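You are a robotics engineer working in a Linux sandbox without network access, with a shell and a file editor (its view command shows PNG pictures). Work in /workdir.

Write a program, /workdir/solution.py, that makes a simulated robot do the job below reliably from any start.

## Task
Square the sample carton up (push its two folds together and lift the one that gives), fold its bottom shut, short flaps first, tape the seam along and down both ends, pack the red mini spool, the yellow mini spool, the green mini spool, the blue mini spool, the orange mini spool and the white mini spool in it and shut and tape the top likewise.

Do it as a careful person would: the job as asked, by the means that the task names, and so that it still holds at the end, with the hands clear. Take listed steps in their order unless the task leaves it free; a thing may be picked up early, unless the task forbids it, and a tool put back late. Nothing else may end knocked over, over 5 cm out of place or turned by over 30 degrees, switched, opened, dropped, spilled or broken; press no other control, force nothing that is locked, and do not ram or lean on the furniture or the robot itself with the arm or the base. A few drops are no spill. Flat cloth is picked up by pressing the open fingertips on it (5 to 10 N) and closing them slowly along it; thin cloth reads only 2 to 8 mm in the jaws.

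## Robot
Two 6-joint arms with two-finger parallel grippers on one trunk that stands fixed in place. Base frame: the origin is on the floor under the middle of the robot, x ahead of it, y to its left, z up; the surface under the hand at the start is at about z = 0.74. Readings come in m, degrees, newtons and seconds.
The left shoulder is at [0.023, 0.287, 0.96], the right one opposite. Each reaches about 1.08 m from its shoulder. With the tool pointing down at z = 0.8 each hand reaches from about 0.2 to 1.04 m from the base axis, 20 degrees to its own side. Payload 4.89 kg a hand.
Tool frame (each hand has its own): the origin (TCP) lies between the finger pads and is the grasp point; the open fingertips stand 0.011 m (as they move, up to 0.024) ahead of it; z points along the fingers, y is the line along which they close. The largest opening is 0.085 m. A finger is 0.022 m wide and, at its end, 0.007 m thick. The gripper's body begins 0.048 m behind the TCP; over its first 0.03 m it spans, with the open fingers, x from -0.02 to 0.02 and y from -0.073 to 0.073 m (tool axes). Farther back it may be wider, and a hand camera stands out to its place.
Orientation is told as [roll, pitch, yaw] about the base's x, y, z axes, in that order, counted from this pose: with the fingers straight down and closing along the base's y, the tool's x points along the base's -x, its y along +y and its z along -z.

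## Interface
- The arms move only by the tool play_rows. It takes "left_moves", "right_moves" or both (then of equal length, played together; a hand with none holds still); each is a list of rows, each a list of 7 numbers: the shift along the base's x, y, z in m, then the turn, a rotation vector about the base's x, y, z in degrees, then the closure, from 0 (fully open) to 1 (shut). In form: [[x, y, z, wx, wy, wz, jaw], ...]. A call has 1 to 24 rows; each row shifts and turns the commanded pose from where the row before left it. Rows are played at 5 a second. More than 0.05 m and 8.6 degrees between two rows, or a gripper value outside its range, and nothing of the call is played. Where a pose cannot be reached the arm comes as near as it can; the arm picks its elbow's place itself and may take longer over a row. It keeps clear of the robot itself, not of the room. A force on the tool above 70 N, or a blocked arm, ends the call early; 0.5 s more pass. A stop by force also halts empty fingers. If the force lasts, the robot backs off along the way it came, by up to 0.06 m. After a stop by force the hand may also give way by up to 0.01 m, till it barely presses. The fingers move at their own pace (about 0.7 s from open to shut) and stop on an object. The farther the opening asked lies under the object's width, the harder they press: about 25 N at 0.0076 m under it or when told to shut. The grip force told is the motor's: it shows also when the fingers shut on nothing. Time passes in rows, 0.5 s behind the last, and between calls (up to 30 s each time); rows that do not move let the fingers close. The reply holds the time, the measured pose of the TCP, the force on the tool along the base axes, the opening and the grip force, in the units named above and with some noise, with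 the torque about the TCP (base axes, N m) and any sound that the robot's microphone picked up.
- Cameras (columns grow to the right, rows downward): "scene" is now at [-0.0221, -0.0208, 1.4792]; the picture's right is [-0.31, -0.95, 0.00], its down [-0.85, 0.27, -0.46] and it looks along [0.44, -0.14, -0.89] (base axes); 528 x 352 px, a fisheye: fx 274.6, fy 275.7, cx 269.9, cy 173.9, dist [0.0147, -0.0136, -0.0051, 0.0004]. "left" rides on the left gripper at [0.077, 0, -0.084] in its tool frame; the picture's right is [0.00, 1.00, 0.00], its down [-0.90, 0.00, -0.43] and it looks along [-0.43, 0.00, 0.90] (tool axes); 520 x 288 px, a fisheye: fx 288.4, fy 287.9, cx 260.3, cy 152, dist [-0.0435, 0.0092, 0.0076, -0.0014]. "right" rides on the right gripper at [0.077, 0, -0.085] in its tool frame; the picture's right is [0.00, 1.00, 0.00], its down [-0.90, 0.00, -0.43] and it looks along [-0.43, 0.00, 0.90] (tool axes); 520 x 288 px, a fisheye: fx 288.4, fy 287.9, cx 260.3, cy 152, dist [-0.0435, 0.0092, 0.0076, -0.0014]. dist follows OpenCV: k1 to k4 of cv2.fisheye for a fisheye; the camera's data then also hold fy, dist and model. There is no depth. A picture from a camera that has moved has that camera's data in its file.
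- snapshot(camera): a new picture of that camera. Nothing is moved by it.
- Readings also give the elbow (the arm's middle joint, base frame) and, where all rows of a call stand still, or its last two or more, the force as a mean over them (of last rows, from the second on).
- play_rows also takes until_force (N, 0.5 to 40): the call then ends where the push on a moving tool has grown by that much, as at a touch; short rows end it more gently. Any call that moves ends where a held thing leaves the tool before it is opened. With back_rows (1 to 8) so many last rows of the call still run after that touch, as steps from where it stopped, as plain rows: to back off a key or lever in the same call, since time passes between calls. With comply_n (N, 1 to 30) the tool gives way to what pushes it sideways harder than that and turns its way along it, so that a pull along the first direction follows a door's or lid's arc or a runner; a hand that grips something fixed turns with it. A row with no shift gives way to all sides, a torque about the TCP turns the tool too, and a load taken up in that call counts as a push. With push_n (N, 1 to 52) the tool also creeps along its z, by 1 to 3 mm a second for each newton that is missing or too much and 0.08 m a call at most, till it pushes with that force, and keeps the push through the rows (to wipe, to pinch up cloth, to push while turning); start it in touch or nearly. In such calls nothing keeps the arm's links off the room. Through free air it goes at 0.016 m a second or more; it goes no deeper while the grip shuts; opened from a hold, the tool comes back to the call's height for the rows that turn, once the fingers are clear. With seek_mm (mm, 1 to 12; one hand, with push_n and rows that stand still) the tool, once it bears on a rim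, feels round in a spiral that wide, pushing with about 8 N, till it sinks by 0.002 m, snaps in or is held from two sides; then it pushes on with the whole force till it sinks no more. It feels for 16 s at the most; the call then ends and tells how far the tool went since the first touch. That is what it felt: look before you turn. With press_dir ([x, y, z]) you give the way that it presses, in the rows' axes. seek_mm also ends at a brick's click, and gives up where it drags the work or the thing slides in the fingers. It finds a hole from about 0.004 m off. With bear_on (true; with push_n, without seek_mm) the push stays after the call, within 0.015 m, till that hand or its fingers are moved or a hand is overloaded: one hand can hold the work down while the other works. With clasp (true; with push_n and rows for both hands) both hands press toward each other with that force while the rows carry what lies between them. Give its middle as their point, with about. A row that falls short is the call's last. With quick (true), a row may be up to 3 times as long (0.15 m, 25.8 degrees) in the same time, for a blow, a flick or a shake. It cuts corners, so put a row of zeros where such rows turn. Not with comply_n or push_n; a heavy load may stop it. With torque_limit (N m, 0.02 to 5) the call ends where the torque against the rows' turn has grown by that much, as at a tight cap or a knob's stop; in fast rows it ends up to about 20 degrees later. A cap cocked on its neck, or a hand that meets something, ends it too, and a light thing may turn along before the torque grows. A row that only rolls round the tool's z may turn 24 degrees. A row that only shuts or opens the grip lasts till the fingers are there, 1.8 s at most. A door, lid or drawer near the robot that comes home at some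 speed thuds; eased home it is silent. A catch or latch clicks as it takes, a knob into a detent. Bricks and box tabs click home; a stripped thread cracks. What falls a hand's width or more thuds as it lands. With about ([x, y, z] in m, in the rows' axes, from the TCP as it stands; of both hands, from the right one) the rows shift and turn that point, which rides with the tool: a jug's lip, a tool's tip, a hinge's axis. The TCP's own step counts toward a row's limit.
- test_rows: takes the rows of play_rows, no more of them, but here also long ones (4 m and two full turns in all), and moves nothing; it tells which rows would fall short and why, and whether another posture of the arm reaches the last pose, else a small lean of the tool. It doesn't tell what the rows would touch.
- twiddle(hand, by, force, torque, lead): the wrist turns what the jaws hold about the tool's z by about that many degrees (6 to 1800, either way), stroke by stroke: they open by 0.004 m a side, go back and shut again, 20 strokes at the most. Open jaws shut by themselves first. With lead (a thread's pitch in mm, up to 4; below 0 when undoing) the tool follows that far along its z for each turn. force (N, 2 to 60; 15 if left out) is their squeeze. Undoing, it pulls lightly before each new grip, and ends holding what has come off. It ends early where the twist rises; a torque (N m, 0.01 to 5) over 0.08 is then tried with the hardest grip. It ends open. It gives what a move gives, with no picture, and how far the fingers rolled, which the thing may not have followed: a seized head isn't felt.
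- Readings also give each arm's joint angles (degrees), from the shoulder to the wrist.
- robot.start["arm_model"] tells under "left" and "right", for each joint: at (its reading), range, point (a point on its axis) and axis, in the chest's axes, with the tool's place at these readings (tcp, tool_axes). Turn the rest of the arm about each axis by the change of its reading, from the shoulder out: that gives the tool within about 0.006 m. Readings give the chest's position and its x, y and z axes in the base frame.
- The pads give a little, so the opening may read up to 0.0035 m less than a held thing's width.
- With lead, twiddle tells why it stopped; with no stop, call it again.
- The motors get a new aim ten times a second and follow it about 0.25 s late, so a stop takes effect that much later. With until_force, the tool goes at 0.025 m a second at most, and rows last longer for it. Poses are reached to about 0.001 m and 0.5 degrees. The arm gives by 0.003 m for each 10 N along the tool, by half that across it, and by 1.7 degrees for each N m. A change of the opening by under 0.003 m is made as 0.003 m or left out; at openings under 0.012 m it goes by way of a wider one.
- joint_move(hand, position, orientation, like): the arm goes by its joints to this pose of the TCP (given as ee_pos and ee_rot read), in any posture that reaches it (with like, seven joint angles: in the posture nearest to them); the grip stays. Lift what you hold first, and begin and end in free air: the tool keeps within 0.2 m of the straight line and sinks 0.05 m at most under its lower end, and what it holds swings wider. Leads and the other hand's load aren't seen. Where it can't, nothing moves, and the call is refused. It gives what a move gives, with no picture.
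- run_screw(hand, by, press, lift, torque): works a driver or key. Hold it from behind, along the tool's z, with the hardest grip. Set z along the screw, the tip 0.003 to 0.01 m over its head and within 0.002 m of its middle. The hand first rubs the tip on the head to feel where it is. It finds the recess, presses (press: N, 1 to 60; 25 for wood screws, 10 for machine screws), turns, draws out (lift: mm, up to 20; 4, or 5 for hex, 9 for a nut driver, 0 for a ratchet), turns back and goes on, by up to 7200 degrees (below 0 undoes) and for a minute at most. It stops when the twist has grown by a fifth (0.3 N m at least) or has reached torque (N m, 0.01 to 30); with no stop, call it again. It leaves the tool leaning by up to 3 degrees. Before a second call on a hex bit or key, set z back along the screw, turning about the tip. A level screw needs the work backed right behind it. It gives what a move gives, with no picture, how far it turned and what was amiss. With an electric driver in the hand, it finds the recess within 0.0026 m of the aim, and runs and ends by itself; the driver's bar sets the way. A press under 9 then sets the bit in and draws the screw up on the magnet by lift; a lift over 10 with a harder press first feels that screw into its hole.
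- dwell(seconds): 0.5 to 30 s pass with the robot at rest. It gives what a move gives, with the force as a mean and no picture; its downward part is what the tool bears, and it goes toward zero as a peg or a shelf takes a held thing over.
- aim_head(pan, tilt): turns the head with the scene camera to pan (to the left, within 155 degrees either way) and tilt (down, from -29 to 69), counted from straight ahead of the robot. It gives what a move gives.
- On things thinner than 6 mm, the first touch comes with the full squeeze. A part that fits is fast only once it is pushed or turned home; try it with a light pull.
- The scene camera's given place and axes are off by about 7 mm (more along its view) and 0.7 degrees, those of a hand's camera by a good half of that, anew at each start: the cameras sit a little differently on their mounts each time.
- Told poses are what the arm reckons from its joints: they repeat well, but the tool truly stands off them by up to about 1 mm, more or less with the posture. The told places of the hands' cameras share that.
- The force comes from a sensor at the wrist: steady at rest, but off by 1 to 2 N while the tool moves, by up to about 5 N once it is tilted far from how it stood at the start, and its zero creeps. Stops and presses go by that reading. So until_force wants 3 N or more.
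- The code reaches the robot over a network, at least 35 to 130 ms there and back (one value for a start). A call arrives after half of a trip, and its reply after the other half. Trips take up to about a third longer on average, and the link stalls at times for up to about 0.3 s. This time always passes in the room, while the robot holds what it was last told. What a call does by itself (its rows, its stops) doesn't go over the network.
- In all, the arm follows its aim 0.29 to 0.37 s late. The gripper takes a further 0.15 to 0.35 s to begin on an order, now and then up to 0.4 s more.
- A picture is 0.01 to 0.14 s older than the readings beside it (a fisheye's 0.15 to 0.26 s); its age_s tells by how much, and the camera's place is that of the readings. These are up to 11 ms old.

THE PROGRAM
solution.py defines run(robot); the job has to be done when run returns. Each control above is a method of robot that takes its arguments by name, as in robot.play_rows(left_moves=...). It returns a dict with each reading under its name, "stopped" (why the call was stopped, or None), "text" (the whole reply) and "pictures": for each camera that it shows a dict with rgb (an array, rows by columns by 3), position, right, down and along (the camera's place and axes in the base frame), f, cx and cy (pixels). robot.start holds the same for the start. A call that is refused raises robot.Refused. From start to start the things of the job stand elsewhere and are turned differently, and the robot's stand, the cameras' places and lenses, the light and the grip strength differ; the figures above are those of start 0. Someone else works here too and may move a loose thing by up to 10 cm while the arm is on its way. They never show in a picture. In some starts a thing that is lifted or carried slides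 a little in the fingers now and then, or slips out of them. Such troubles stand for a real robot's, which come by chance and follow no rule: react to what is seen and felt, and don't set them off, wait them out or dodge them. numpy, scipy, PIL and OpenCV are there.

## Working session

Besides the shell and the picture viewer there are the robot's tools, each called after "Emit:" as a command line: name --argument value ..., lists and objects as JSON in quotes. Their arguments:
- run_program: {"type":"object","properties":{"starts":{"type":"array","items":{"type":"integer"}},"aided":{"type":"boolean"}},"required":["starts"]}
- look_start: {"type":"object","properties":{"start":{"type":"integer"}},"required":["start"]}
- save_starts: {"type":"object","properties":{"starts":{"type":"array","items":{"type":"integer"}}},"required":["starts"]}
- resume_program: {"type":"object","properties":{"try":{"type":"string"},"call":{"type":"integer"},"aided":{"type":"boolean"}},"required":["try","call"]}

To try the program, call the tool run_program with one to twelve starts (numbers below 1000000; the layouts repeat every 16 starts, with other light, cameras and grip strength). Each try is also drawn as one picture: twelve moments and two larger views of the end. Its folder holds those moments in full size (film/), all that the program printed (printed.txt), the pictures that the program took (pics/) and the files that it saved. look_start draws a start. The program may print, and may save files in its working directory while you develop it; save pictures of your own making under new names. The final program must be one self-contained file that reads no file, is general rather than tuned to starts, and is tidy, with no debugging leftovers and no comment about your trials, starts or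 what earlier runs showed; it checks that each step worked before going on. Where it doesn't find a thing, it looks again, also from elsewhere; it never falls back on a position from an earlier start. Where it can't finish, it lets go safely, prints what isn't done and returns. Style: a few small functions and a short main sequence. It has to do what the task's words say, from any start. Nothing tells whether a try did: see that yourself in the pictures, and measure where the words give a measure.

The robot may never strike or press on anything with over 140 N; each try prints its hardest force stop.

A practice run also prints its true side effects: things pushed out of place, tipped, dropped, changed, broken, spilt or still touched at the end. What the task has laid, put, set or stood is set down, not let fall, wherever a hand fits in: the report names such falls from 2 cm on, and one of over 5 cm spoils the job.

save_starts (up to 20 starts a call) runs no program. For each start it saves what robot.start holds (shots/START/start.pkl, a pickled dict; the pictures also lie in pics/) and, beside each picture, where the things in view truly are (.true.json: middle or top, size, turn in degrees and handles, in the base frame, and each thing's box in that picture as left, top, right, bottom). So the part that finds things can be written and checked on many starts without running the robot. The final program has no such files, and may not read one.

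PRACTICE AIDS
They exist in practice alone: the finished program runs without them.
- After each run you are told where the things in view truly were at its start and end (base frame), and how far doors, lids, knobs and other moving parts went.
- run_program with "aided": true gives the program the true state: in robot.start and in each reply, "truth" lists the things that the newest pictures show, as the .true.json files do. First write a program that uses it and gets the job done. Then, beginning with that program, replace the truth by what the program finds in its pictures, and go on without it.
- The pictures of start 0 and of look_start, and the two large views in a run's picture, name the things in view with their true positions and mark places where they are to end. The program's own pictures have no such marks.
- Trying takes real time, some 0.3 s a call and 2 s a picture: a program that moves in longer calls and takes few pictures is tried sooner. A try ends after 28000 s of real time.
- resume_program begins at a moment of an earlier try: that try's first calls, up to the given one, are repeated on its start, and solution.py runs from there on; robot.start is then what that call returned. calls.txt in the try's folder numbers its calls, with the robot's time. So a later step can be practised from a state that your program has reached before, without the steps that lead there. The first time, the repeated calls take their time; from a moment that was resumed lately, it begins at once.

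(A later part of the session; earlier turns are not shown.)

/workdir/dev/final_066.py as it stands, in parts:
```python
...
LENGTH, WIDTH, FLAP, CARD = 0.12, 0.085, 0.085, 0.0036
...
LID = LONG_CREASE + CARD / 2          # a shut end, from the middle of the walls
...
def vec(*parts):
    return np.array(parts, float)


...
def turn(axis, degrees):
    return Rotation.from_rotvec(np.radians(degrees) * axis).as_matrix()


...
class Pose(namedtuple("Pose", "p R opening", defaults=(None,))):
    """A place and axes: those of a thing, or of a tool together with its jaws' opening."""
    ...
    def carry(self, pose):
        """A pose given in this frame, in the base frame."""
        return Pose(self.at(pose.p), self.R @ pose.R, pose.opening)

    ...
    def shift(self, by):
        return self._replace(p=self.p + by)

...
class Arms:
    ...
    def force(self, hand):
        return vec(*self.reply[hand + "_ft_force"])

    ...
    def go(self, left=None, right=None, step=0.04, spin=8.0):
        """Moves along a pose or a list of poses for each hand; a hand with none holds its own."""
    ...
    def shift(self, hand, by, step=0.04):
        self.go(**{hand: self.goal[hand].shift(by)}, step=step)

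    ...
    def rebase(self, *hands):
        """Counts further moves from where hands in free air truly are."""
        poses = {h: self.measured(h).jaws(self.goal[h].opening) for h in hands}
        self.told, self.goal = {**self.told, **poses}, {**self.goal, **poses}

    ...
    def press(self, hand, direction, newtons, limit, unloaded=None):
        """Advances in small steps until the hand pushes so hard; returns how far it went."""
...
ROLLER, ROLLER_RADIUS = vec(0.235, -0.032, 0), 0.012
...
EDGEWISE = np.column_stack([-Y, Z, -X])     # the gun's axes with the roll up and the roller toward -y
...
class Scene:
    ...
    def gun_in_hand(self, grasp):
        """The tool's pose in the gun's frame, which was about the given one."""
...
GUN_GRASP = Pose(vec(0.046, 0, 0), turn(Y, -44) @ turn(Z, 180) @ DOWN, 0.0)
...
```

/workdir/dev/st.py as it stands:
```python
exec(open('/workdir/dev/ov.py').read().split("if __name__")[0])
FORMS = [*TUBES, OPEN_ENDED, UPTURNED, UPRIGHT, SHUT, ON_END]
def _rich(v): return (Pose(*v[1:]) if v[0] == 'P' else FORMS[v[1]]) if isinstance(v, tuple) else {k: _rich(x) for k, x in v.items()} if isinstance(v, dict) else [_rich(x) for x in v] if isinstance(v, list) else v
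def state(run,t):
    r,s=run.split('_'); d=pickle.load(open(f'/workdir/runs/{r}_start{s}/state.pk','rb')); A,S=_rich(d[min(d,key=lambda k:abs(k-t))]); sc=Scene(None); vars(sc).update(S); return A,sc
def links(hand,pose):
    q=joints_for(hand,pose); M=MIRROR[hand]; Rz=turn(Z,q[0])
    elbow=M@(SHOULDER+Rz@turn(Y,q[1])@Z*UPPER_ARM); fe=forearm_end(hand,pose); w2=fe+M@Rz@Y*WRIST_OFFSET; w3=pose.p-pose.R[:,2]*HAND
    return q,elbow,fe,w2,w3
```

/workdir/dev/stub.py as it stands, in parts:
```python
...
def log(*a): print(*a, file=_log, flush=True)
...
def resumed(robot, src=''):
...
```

View /workdir/pics/v.png

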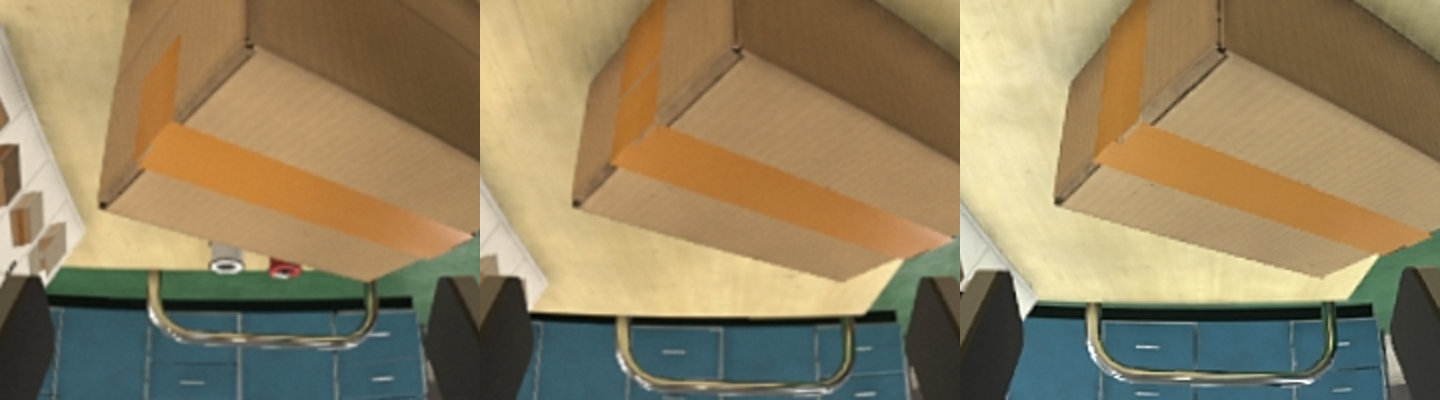

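```bash
cd /workdir; cp /tmp/final_066.py dev/final_066.py; cp -r src /tmp/src_066; cat > dev/t13.py <<'EOF'
def test(robot):
    "steps the roller along the far wall and listens"
    arms, scene = resumed(robot)
    def roller(along, up, slope):
        R = turn(X, slope) @ EDGEWISE
        return box.carry(Pose(vec(0, along, up) - R @ ROLLER, R).carry(grasp))
    box, grasp = scene.carton, GUN_GRASP
    along = box.R[:, 1]
    end, top = LENGTH + CARD + ROLLER_RADIUS, LID + ROLLER_RADIUS
    grasp, unloaded = scene.gun_in_hand(grasp), arms.force("right")
    arms.rebase("right")
    arms.go(right=roller(-end - 0.009, LID - .025, 100), step=0.01)
    box = box.shift(along * (arms.press("right", along, 4, 0.033, unloaded) - 0.015))
    o = []
    for d in [25, *range(28, 74, 3), *range(70, 24, -3)]:
        arms.sounds = ''; arms.go(right=roller(-end + 0.008, LID - d / 1000, 100))
        o.append(f"{d}:{(unloaded - arms.force('right')) @ along:.0f}{''.join(w[0] for w in re.findall('rip|snap', arms.sounds))}")
        if 'snap' in arms.sounds: log(arms.reply['text'][-300:])
    print(*o)
EOF
dev/build t13; t=$(awk '/## tape the top/,0' runs/065_start147/log.txt | grep -B1 -m1 gun_in_hand | head -1 | cut -d' ' -f1); grep " $t " runs/065_start147/calls.txt
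```

```text
335 823.9 s play_rows
```

```bash
cd /workdir && cat dev/t13.py && cat dev/build && grep -n "def tape_seam" -A90 src/30_steps.py
```

```text
def test(robot):
    "steps the roller along the far wall and listens"
    arms, scene = resumed(robot)
    def roller(along, up, slope):
        R = turn(X, slope) @ EDGEWISE
        return box.carry(Pose(vec(0, along, up) - R @ ROLLER, R).carry(grasp))
    box, grasp = scene.carton, GUN_GRASP
    along = box.R[:, 1]
    end, top = LENGTH + CARD + ROLLER_RADIUS, LID + ROLLER_RADIUS
    grasp, unloaded = scene.gun_in_hand(grasp), arms.force("right")
    arms.rebase("right")
    arms.go(right=roller(-end - 0.009, LID - .025, 100), step=0.01)
    box = box.shift(along * (arms.press("right", along, 4, 0.033, unloaded) - 0.015))
    o = []
    for d in [25, *range(28, 74, 3), *range(70, 24, -3)]:
        arms.sounds = ''; arms.go(right=roller(-end + 0.008, LID - d / 1000, 100))
        o.append(f"{d}:{(unloaded - arms.force('right')) @ along:.0f}{''.join(w[0] for w in re.findall('rip|snap', arms.sounds))}")
        if 'snap' in arms.sounds: log(arms.reply['text'][-300:])
    print(*o)
#!/bin/bash
cd /workdir; if [ -z "$1" ]; then cat src/*.py > solution.py; else cat src/*.py dev/stub.py dev/$1.py > solution.py; fi; python3 -m py_compile solution.py
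279:def tape_seam(arms, scene):
280-    """Rolls one strip up the far end, along the seam and down the near end, and cuts it."""
281-    def roller(along, up, slope):
282-        """The tool pose with the roller's axis there and the handle at this slope."""
283-        R = turn(X, slope) @ EDGEWISE
284-        return box.carry(Pose(vec(0, along, up) - R @ ROLLER, R).carry(grasp))
285-
286-    def lay(*stations, step):
287-        arms.sounds = ""
288-        arms.go(right=[roller(*station) for station in stations], step=step)
289-        if "rip" not in arms.sounds:
290-            raise Trouble("no tape came off the roll")
291-
292-    box, grasp = scene.carton, GUN_GRASP
293-    along = box.R[:, 1]
294-    end, top = LENGTH + CARD + ROLLER_RADIUS, LID + ROLLER_RADIUS
295-    if not arms.on_lid:
296-        steady_carton(arms, box)
297-    ready = roller(-end - 0.04, LID - TAIL + 0.03, 100)
298-    low = ready.shift(Z * (TABLE + LID - box.p[2]))
299-    arms.travel(right=low.shift(vec(-0.05, -0.23, 0)), over=TABLE + 0.04)    # swings it round clear of the carton
300-    arms.go(right=[low, ready], step=0.025)
301-    grasp, unloaded = scene.gun_in_hand(grasp), arms.force("right")
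302-    arms.rebase("right")
303-    arms.go(right=roller(-end - 0.009, LID - TAIL, 100), step=0.01)
304-    box = box.shift(along * (arms.press("right", along, 4, 0.033, unloaded) - 0.015))
305-    lay((-end + 0.008, LID, 100), (-end + 0.009, top - 0.003, 97), (-end + 0.017, top - 0.0025, 94),
306-        (-end + 0.025, top - 0.005, 90), step=0.003)
307-    box = box.shift(-Z * arms.press("right", -Z, 10, 0.008, unloaded))
308-    lay((-0.07, top - 0.005, 82), step=0.005)
309-    grasp = scene.gun_in_hand(grasp)
310-    if arms.on_lid:
311-        steady_carton(arms, box)
312-    lay((0.03, top - 0.006, 68), (end - 0.016, top - 0.0075, 47), step=0.008)
313-    grasp = scene.gun_in_hand(grasp)
314-    arms.go(right=[roller(end - 0.005, top - 0.008, 41), roller(end + 0.001, LID, 35),
315-                   roller(end + 0.001, LID - 0.006, 32)], step=0.005)
316-    wall = end - 0.001 - arms.press("right", -along, 5.5, 0.021, unloaded)
317-    lay((wall, LID - TAIL, 32), step=0.003)
318-    arms.go(right=[roller(end + 0.02, LID - TAIL + 0.02, 40), roller(end + 0.07, top + 0.04, 65)])
319-    if "snap" not in arms.sounds.split("rip")[-1]:
320-        raise Trouble("the tape was not cut")
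321-    arms.shift("left", Z * 0.06)
322-    return grasp
323-
324-
325-# ---------------------------------------------------------------- handling the spools
326-
327-SPOOL_GRIP, HOVER = 0.027, 0.075      # heights of the TCP over a spool's foot, and over the grasp
328-SPOOL_SQUEEZE = 0.009                 # how far under a spool's width the jaws are driven
329-SPOOL_RELEASE, SPOOL_APPROACH = 0.062, 0.074
330-PACKING_LEAN = 15
331-LEANS = PACKING_LEAN, 25, -25, -35, -45
332-# Balls that enclose a hand, as their middles in the tool's frame and their radii.
333-HAND_BALLS = vec(*[(0, side * y, z, radius) for side in (1, -1) for y, z, radius in
334-                   ((0.04, 0.003, 0.012), (0.045, -0.022, 0.015), (0.052, -0.06, 0.024))],
335-                 (0, 0, -0.1, 0.047), (0, 0, -0.17, 0.05), (0, 0, -HAND, 0.06), (0.08, 0, -0.092, 0.028))
336-
337-
338-def spool_grasp(place, heading, lean, foot=TABLE):
339-    """A hand round an upright spool, with its wrist leant back from the heading."""
340-    return Pose(vec(*place[:2], foot + SPOOL_GRIP), turn(Z, heading) @ turn(Y, -lean) @ DOWN, SPOOL_APPROACH)
341-
342-
343-def room_round(scene, hand, grasp, colour=None, rise=HOVER):
344-    """How far a hand stays from all but what it takes; -1 where the arm doesn't reach."""
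345-    if not reaches(hand, grasp, grasp.shift(Z * rise)):
346-        return -1
347-    balls = np.vstack([grasp.at(HAND_BALLS[:, :3]), *wrist_joints(hand, grasp)])
348-    spools = [np.maximum(apart(balls, top) - SPOOL_RADIUS, balls[:, 2] - top[2])
349-              for other, top in scene.spools.items() if other != colour]
350-    _, beside, above = scene.table.local(balls).T
351-    furniture = np.maximum(0.612 - np.abs(beside + 0.6), above - 0.14)     # on either side of the table
352-    gaps = np.min([scene.carton_gap(balls), above, furniture, *spools], axis=0)
353-    return (gaps - np.append(HAND_BALLS[:, 3], (0.06, 0.075))).min()
354-
355-
356-def choose_hold(scene, colour, places, hands=("left",), leans=(PACKING_LEAN,)):
357-    """The hand, heading and lean that suit a spool at all these places, or None."""
358-    for lean in leans:
359-        for hand in hands:
360-            room = {heading: min(room_round(scene, hand, spool_grasp(place, heading, lean), colour)
361-                                 for place in places) for heading in range(-180, 180, 10)}
362-            roomy = [heading for heading in room if room[heading] > 0.003]
363-            if roomy:       # with room to spare, the wrist stays on the robot's side of the spool
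364-                return hand, max(roomy, key=lambda heading: min(room[heading], 0.012)
365-                                 + 0.01 * np.sign(lean) * np.cos(np.radians(heading))), lean
366-    return None
367-
368-
369-def in_the_way(scene, places):
```

Emit:
resume_program --try "065_start147" --call 335

```text
start 147: the program ran to its end; ended at 871 s after 48 calls; force stops 0; side effects: sample carton back top is still touched; sample carton front top is still touched; carton gun is still touched; picture: runs/067_start147/film.png
truly, at the start (base frame, m): sample carton middle [0.661, -0.163, 0.742], turned -89.0 degrees; mini spool middle [0.559, 0.085, 0.759], turned 96.0 degrees; sample carton inside top [0.616, -0.163, 0.828], turned -89.0 degrees; mini spool middle [0.566, 0.24, 0.759], turned -167.0 degrees; mini spool middle [0.657, 0.06, 0.759], turned -83.0 degrees; mini spool middle [0.761, 0.228, 0.759], turned -79.0 degrees; mini spool middle [0.791, -0.001, 0.759], turned 161.0 degrees; mini spool middle [0.884, 0.065, 0.759], turned 129.0 degrees; sample carton back bottom flap middle [0.57, -0.334, 0.752], turned to 0.0 degrees (shut 90.0, open 0.0); sample carton back wall middle [0.664, -0.332, 0.752], turned to 178.0 degrees (shut 90.0, open 0.0); sample carton front bottom flap middle [0.567, -0.164, 0.742], turned to 0.0 degrees (shut 90.0, open 0.0); sample carton left bottom flap middle [0.57, -0.129, 0.749], turned to 0.0 degrees (shut 90.0, open 0.0); sample carton left wall middle [0.66, -0.127, 0.749], turned to 2.0 degrees (shut 90.0, open 0.0); sample carton back top flap middle [0.758, -0.331, 0.752], turned to 0.0 degrees (shut 90.0, open 0.0); sample carton front top flap middle [0.755, -0.161, 0.742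], turned to 0.0 degrees (shut 90.0, open 0.0); sample carton left top flap middle [0.75, -0.126, 0.749], turned to 0.0 degrees (shut 90.0, open 0.0)
truly, at the end (base frame, m): sample carton middle [0.61, -0.27, 0.792], turned 145.0 degrees; mini spool middle [0.691, -0.268, 0.766], turned 13.0 degrees; sample carton inside top [0.659, -0.199, 0.748], turned 145.0 degrees; mini spool middle [0.73, -0.21, 0.766], turned -151.0 degrees; mini spool middle [0.582, -0.19, 0.766], turned 110.0 degrees; mini spool middle [0.622, -0.135, 0.766], turned 19.0 degrees; mini spool middle [0.636, -0.23, 0.762], turned 77.0 degrees; mini spool middle [0.675, -0.171, 0.762], turned 142.0 degrees; sample carton right top flap middle [0.596, -0.156, 0.839], turned to 90.0 degrees (shut 90.0, open 0.0); red tape gun middle [0.829, -0.318, 0.95], turned 145.0 degrees; sample carton right wall middle [0.561, -0.13, 0.792], turned to 91.5 degrees (shut 90.0, open 0.0); sample carton front top flap middle [0.634, -0.234, 0.843], turned to 90.3 degrees (shut 90.0, open 0.0); sample carton back top flap middle [0.688, -0.165, 0.843], turned to 90.3 degrees (shut 90.0, open 0.0); sample carton back wall middle [0.712, -0.13, 0.792], turned to 88.5 degrees (shut 90.0, open 0.0); sample carton front bottom flap middle [0.634, -0.234, 0.742], turned to 90.0 degrees (shut 90.0, open 0.0); sample carton back bottom flap middle [0.688, -0.165, 0.742], turned to 90.0 degrees (shut 90.0, open 0.0)
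truly, parts that move: sample carton back bottom flap turns from 90 (shut) to 0 (open) degrees: 0 at the start, 0 to 90.3 on the way, 90 at the end; sample carton back wall turns from 90 (shut) to 0 (open) degrees: 178 at the start, 47.5 to 178 on the way, 88.5 at the end; sample carton front bottom flap turns from 90 (shut) to 0 (open) degrees: 0 at the start, 0 to 90.3 on the way, 90 at the end; sample carton left bottom flap turns from 90 (shut) to 0 (open) degrees: 0 at the start, 0 to 91.3 on the way, 89.7 at the end; sample carton left wall turns from 90 (shut) to 0 (open) degrees: 2 at the start, 2 to 132.5 on the way, 91.5 at the end; sample carton back top flap turns from 90 (shut) to 0 (open) degrees: 0 at the start, 0 to 90.3 on the way, 90.3 at the end; sample carton front top flap turns from 90 (shut) to 0 (open) degrees: 0 at the start, -0.5 to 90.3 on the way, 90.3 at the end; sample carton left top flap turns from 90 (shut) to 0 (open) degrees: 0 at the start, 0 to 90.9 on the way, 90 at the end
25:6 28:6 31:7 34:7 37:6 40:6r 43:6 46:6 49:6 52:6sr 55:6 58:6 61:7 64:6r 67:6 70:6 73:6 70:6 67:6 64:5 61:6r 58:6 55:6 52:6 49:6sr 46:5 43:6 40:6 37:6r 34:6 31:5 28:4 25:5
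```

```bash
cd /workdir; cat runs/067_start147/printed.txt | cut -c1-900; grep -n "TAIL" src/*.py
```

```text
25:6 28:6 31:7 34:7 37:6 40:6r 43:6 46:6 49:6 52:6sr 55:6 58:6 61:7 64:6r 67:6 70:6 73:6 70:6 67:6 64:5 61:6r 58:6 55:6 52:6 49:6sr 46:5 43:6 40:6 37:6r 34:6 31:5 28:4 25:5
src/30_steps.py:266:TAIL = 0.08                           # how far the roller runs down each end
src/30_steps.py:297:    ready = roller(-end - 0.04, LID - TAIL + 0.03, 100)
src/30_steps.py:303:    arms.go(right=roller(-end - 0.009, LID - TAIL, 100), step=0.01)
src/30_steps.py:317:    lay((wall, LID - TAIL, 32), step=0.003)
src/30_steps.py:318:    arms.go(right=[roller(end + 0.02, LID - TAIL + 0.02, 40), roller(end + 0.07, top + 0.04, 65)])
```

View /workdir/runs/067_start147/film.png

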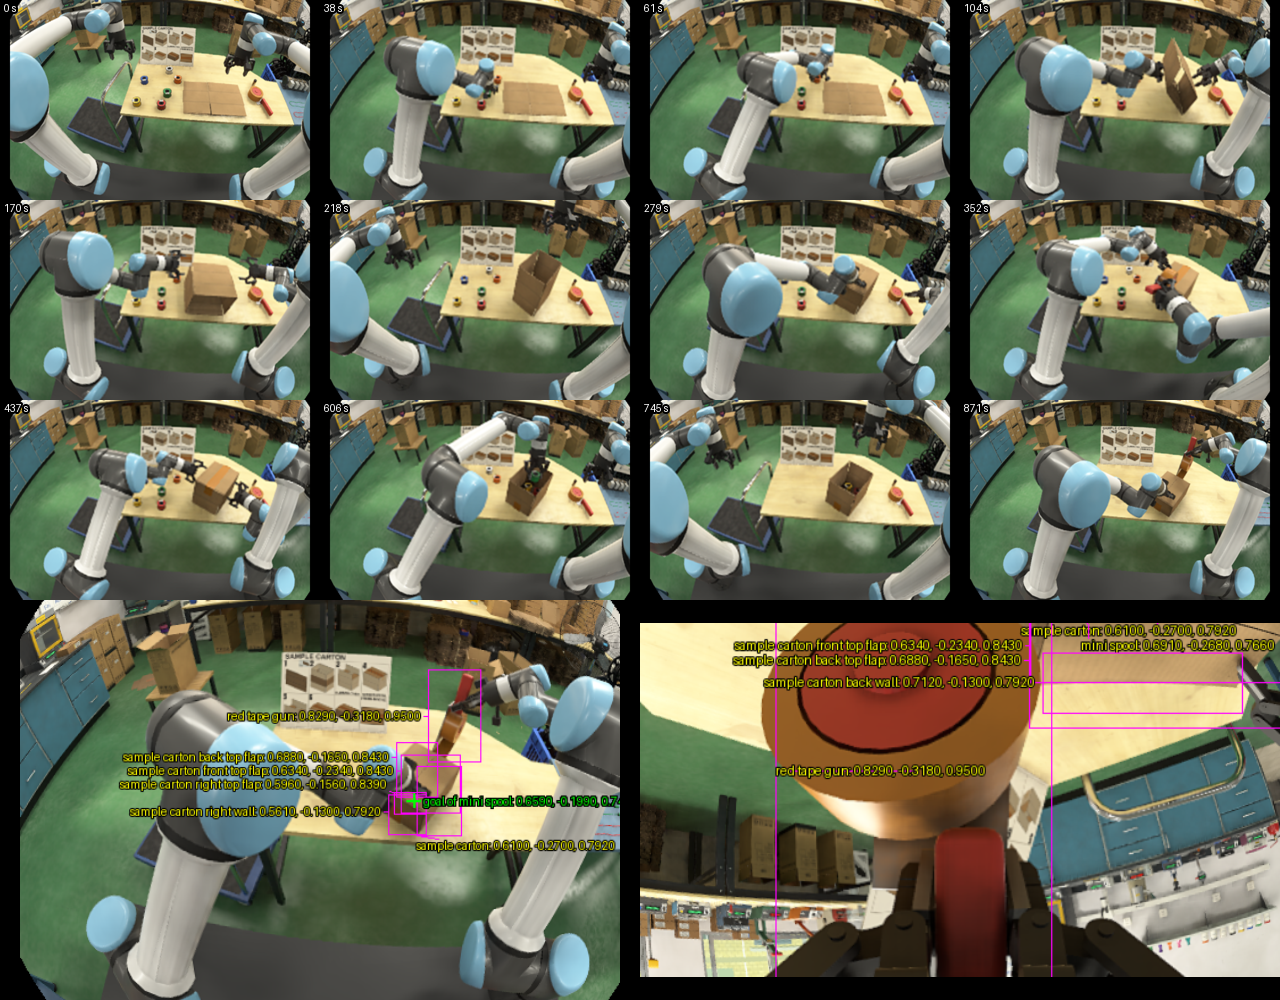

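```bash
cd /workdir && dev/build && cmp solution.py dev/final_066.py && echo same && wc solution.py && grep -n -E "open\(|pickle|truth|imwrite|\.save|log\(|import " solution.py; ls runs | grep -E "^06[5-7]" | tr '\n' ' '
```

```text
same
 1396  8356 67277 solution.py
2:import re
3:from collections import namedtuple
4:from functools import partial
5:from itertools import product
7:import cv2
8:import numpy as np
9:from scipy.optimize import linear_sum_assignment
10:from scipy.spatial.transform import Rotation
358:        self.image = np.log(cv2.GaussianBlur(np.float32(picture["rgb"]), (0, 0), 0.7) + 30)
065_start147 065_start148 065_start149 065_start150 065_start151 065_start152 065_start153 065_start154 065_start155 065_start156 065_start157 065_start158 066_start159 066_start160 066_start161 066_start162 066_start163 066_start164 066_start165 066_start166 066_start167 066_start168 066_start169 066_start170 067_start147 
```

```bash
cd /workdir && cat src/40_main.py && for s in $(seq 159 170); do echo "== $s"; cat runs/066_start$s/printed.txt; done
```

```text
# ---------------------------------------------------------------- the job's steps

def look_round(arms, scene):
    """Finds the things and chooses where the carton is turned over and where it is packed."""
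    scene.find_everything()
    x = np.clip(scene.table.at((0.11, -0.5, 0))[0], 0.66, 0.77)
    y = np.clip(scene.carton.p[1] - 0.06, -0.24, -0.06)
    shoulder = MIRROR["left"] @ SHOULDER
    scene.work = level((x, y), TABLE, -45 * y)
    scene.packing = level((x, max(y, shoulder[1] - np.sqrt(0.86 ** 2 - (x - shoulder[0]) ** 2))), TABLE)
    lacking = scene.carton.local(scene.gun.at(HUB))[1] + LENGTH + 2 * WIDTH + 0.1
    scene.gun_home, scene.gun_rest = scene.gun, scene.gun.shift(-Y * (lacking + 0.03) * (lacking > 0))


def make_room(arms, scene):
    """Sets the spools and the gun aside, as far as they are in the way."""
    for colour in COLOURS:
        place = scene.spool(colour)
        if in_the_way(scene, place) or not choose_hold(scene, colour, [place], leans=(PACKING_LEAN, 25)):
            set_spool_aside(arms, scene, colour)
    if not scene.gun or apart(scene.gun.p, scene.gun_rest.p) > 0.02:
        take_gun(arms, scene)
        return_gun(arms, scene, scene.gun_rest)


def square_up(arms, scene):
    def angle():
        return TUBES.get(scene.find_carton(), 90)

    if angle() < 70:
        open_tube(arms, scene.carton, TUBES[scene.form])
        if angle() < 70:
            raise Trouble("the carton is not square")


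def tip_over(arms, scene, form, heading=0):
    """Tips the carton into its next form, which has this heading at the place of work."""
    if scene.form in TUBES:
        middle = scene.carton.at((scene.form.low + scene.form.high) / 2)
        clasp = scene.carton._replace(p=middle), LENGTH + CARD, RIM, WIDTH + CARD
    elif scene.form is UPTURNED:
        clasp = scene.carton.spin(-90), WIDTH + CARD, LENGTH + CARD, RIM
    else:
        clasp = scene.carton, WIDTH + CARD, LID, LENGTH + CARD
    scene.expect(form, scene.work.spin(heading))
    quarter_turn(arms, clasp[0], scene.work.shift(Z * form.height), *clasp[1:])
    if scene.find_carton() is not form:
        raise Trouble("the carton did not turn over")


def bring_to(arms, scene, place):
    """Gets the open carton to a place, with its seam turned as folding and taping need it."""
    def there():
        return apart(scene.carton.p, place.p) < 0.03 and abs(scene.carton.heading - HEADING) < 6

    if not there():
        target = level(place.p, scene.carton.p[2], HEADING)
        scene.expect(scene.form, target)
        slide_by_flap(arms, scene.carton, target)
        scene.find_carton()
        if not there():
            raise Trouble("the carton did not follow the hand")


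def stand_up(arms, scene):
    square_up(arms, scene)
    if scene.form in TUBES:
        tip_over(arms, scene, OPEN_ENDED)


def fold_shut(arms, scene):
    shut, place = (UPTURNED, scene.work) if scene.find_carton() is OPEN_ENDED else (SHUT, scene.packing)
    bring_to(arms, scene, place)
    fold_short_flaps(arms, scene.carton)
    fold_long_flaps(arms, scene.carton)
    scene.form = shut


def tape(arms, scene):
    shut = scene.find_carton()
    take_gun(arms, scene)
    grasp = GUN_GRASP if scene.just_taped else tape_seam(arms, scene)
    scene.just_taped = True
    arms.park("left")
    return_gun(arms, scene, scene.gun_home if shut is SHUT else scene.gun_rest, grasp)
    scene.just_taped = False
    scene.find_carton()
    scene.check_tape()


def turn_upright(arms, scene):
    if scene.find_carton() is UPTURNED:
        tip_over(arms, scene, ON_END)
    if scene.form is ON_END:
        tip_over(arms, scene, UPRIGHT, 90)


def pack(arms, scene, colour):
    scene.find_carton()
    bring_to(arms, scene, scene.packing)
    covered = scene.new_in_carton()
    if covered is None or colour in scene.spools:
        if not choose_hold(scene, colour, [scene.spool(colour)]):
            set_spool_aside(arms, scene, colour)
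        take_spool(arms, scene, colour, *choose_hold(scene, colour, [scene.spool(colour)]))
        put_in_slot(arms, scene)
        scene.find_carton()
        if scene.new_in_carton() is None:
            raise Trouble(f"the {colour} spool is not in the carton")
    else:                                 # it has slipped from the fingers into the carton
        for slot in scene.slots:
            if np.sum(apart(covered, slot) < 0.034) > 25:
                slot[2] += 2 * SPOOL_RADIUS
    scene.packed.append(colour)


STEPS = {"find the things": look_round, "make room": make_room,
         "square the carton up": square_up, "stand it bottom up": stand_up,
         "fold the bottom shut": fold_shut, "tape the bottom": tape, "turn it upright": turn_upright,
         **{f"pack the {colour} spool": partial(pack, colour=colour) for colour in COLOURS},
         "fold the top shut": fold_shut, "tape the top": tape}


def let_go(arms, scene):
    """Draws the hands back, except one that keeps the flaps shut, and puts back what is carried."""
    arms.held = arms.held if arms.held and arms.held.home else None
    carrier = arms.held and arms.held.hand
    free = [hand for hand in HANDS[arms.on_lid:] if hand != carrier]
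    for hand in free:
        arms.rebase(hand)
        arms.grip(hand, np.clip(arms.measured(hand).opening + 0.008, 0.03, OPEN))
        arms.go(**{hand: within_reach(hand, arms.goal[hand].back(0.05))}, step=0.015)
    arms.park(*free)
    if carrier:
        arms.check_hold()
        arms.set_down(carrier, arms.held.home, scene.clear_height)


def attempt(step, arms, scene, tries):
    """Whether a step worked within so many tries."""
    for _ in range(tries):
        try:
            step(arms, scene)
            return True
        except (Trouble, arms.robot.Refused) as trouble:
            print("Trouble:", trouble)
            if step is not let_go:
                attempt(let_go, arms, scene, 2)
    return False


def run(robot):
    arms = Arms(robot)
    scene = Scene(arms)
    to_do = list(STEPS)
    while to_do and attempt(STEPS[to_do[0]], arms, scene, 7):
        to_do.pop(0)
    if to_do:
        arms.on_lid = False
        attempt(let_go, arms, scene, 2)
        print("Not done:", "; ".join(to_do))
== 159
Trouble: the spool is not where it was
Trouble: the spool is not where it was
== 160
Trouble: the left hand lost what it carried
Trouble: the gun does not sit well in the hand
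== 161
Trouble: the right hand lost what it carried
Trouble: the spool is not where it was
Trouble: the left hand lost what it carried
Trouble: the left hand lost what it carried
== 162
Trouble: the gun does not sit well in the hand
Trouble: no tape came off the roll
== 163
== 164
Trouble: the hand missed the spool
== 165
Trouble: the right hand lost what it carried
Trouble: the right hand lost what it carried
Trouble: the left hand lost what it carried
== 166
== 167
== 168
== 169
Trouble: the spool is not where it was
Trouble: the right hand lost what it carried
Trouble: the gun does not sit well in the hand
Trouble: the right hand lost what it carried
== 170
```

```bash
cd /workdir; OMP_NUM_THREADS=1 timeout 550 python3 dev/vf.py 066 | tail -15; ls -la pics/v.png; cmp solution.py dev/final_066.py && echo same
```

```text
159 bottom@210 top@496; 160 bottom@234 top@540; 161 bottom@223 top@534; 162 bottom@335 top@571; 163 bottom@190 top@431; 164 bottom@181 top@455; 165 bottom@268 top@529; 166 bottom@189 top@435; 167 bottom@190 top@442; 168 bottom@165 top@414; 169 bottom@187 top@596; 170 bottom@182 top@426
-rw-r--r-- 1 agent agent 1435291 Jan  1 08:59 pics/v.png
same
```

View /workdir/pics/v.png

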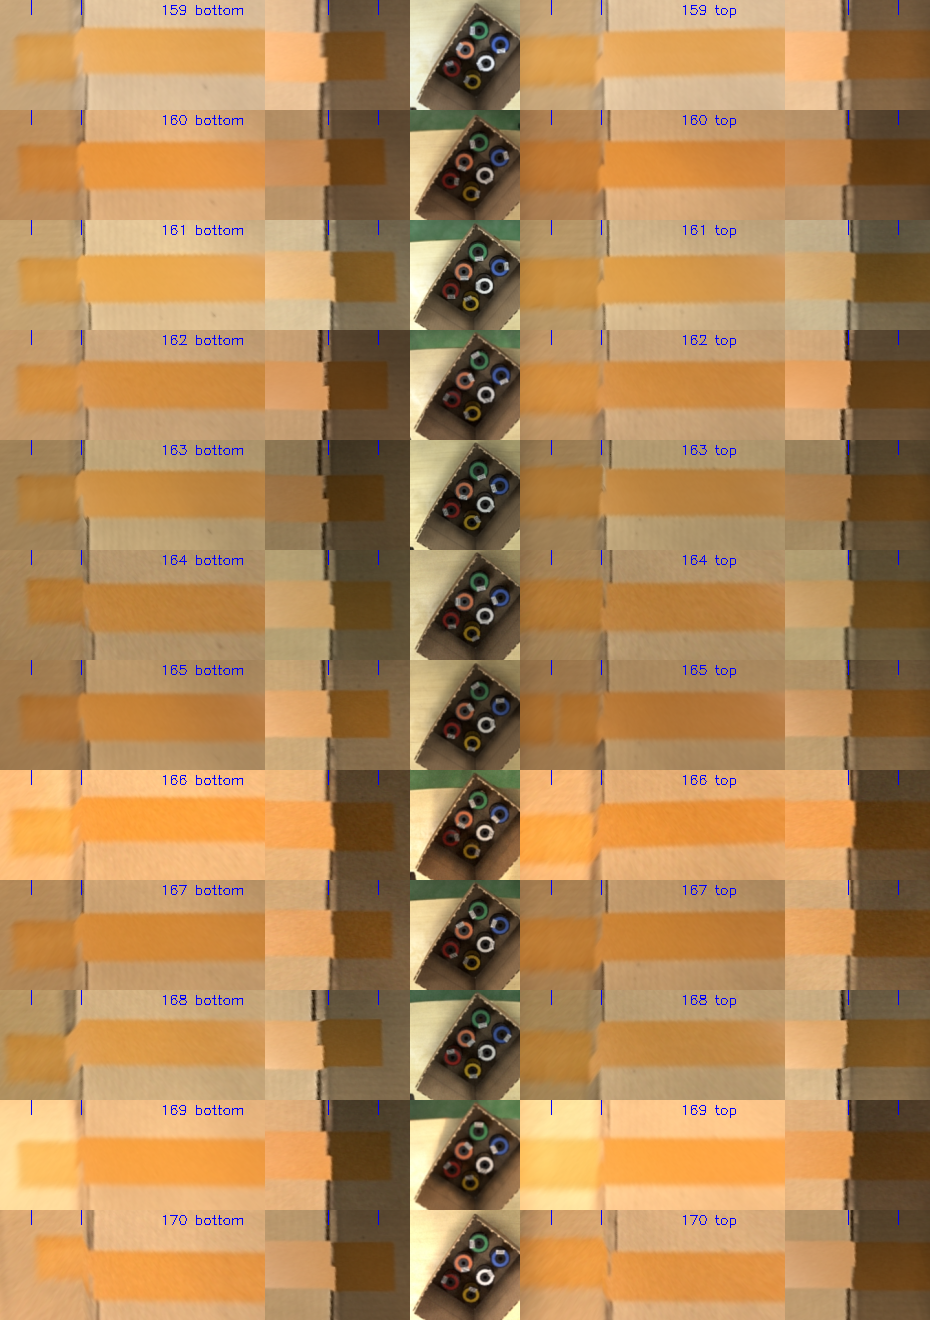

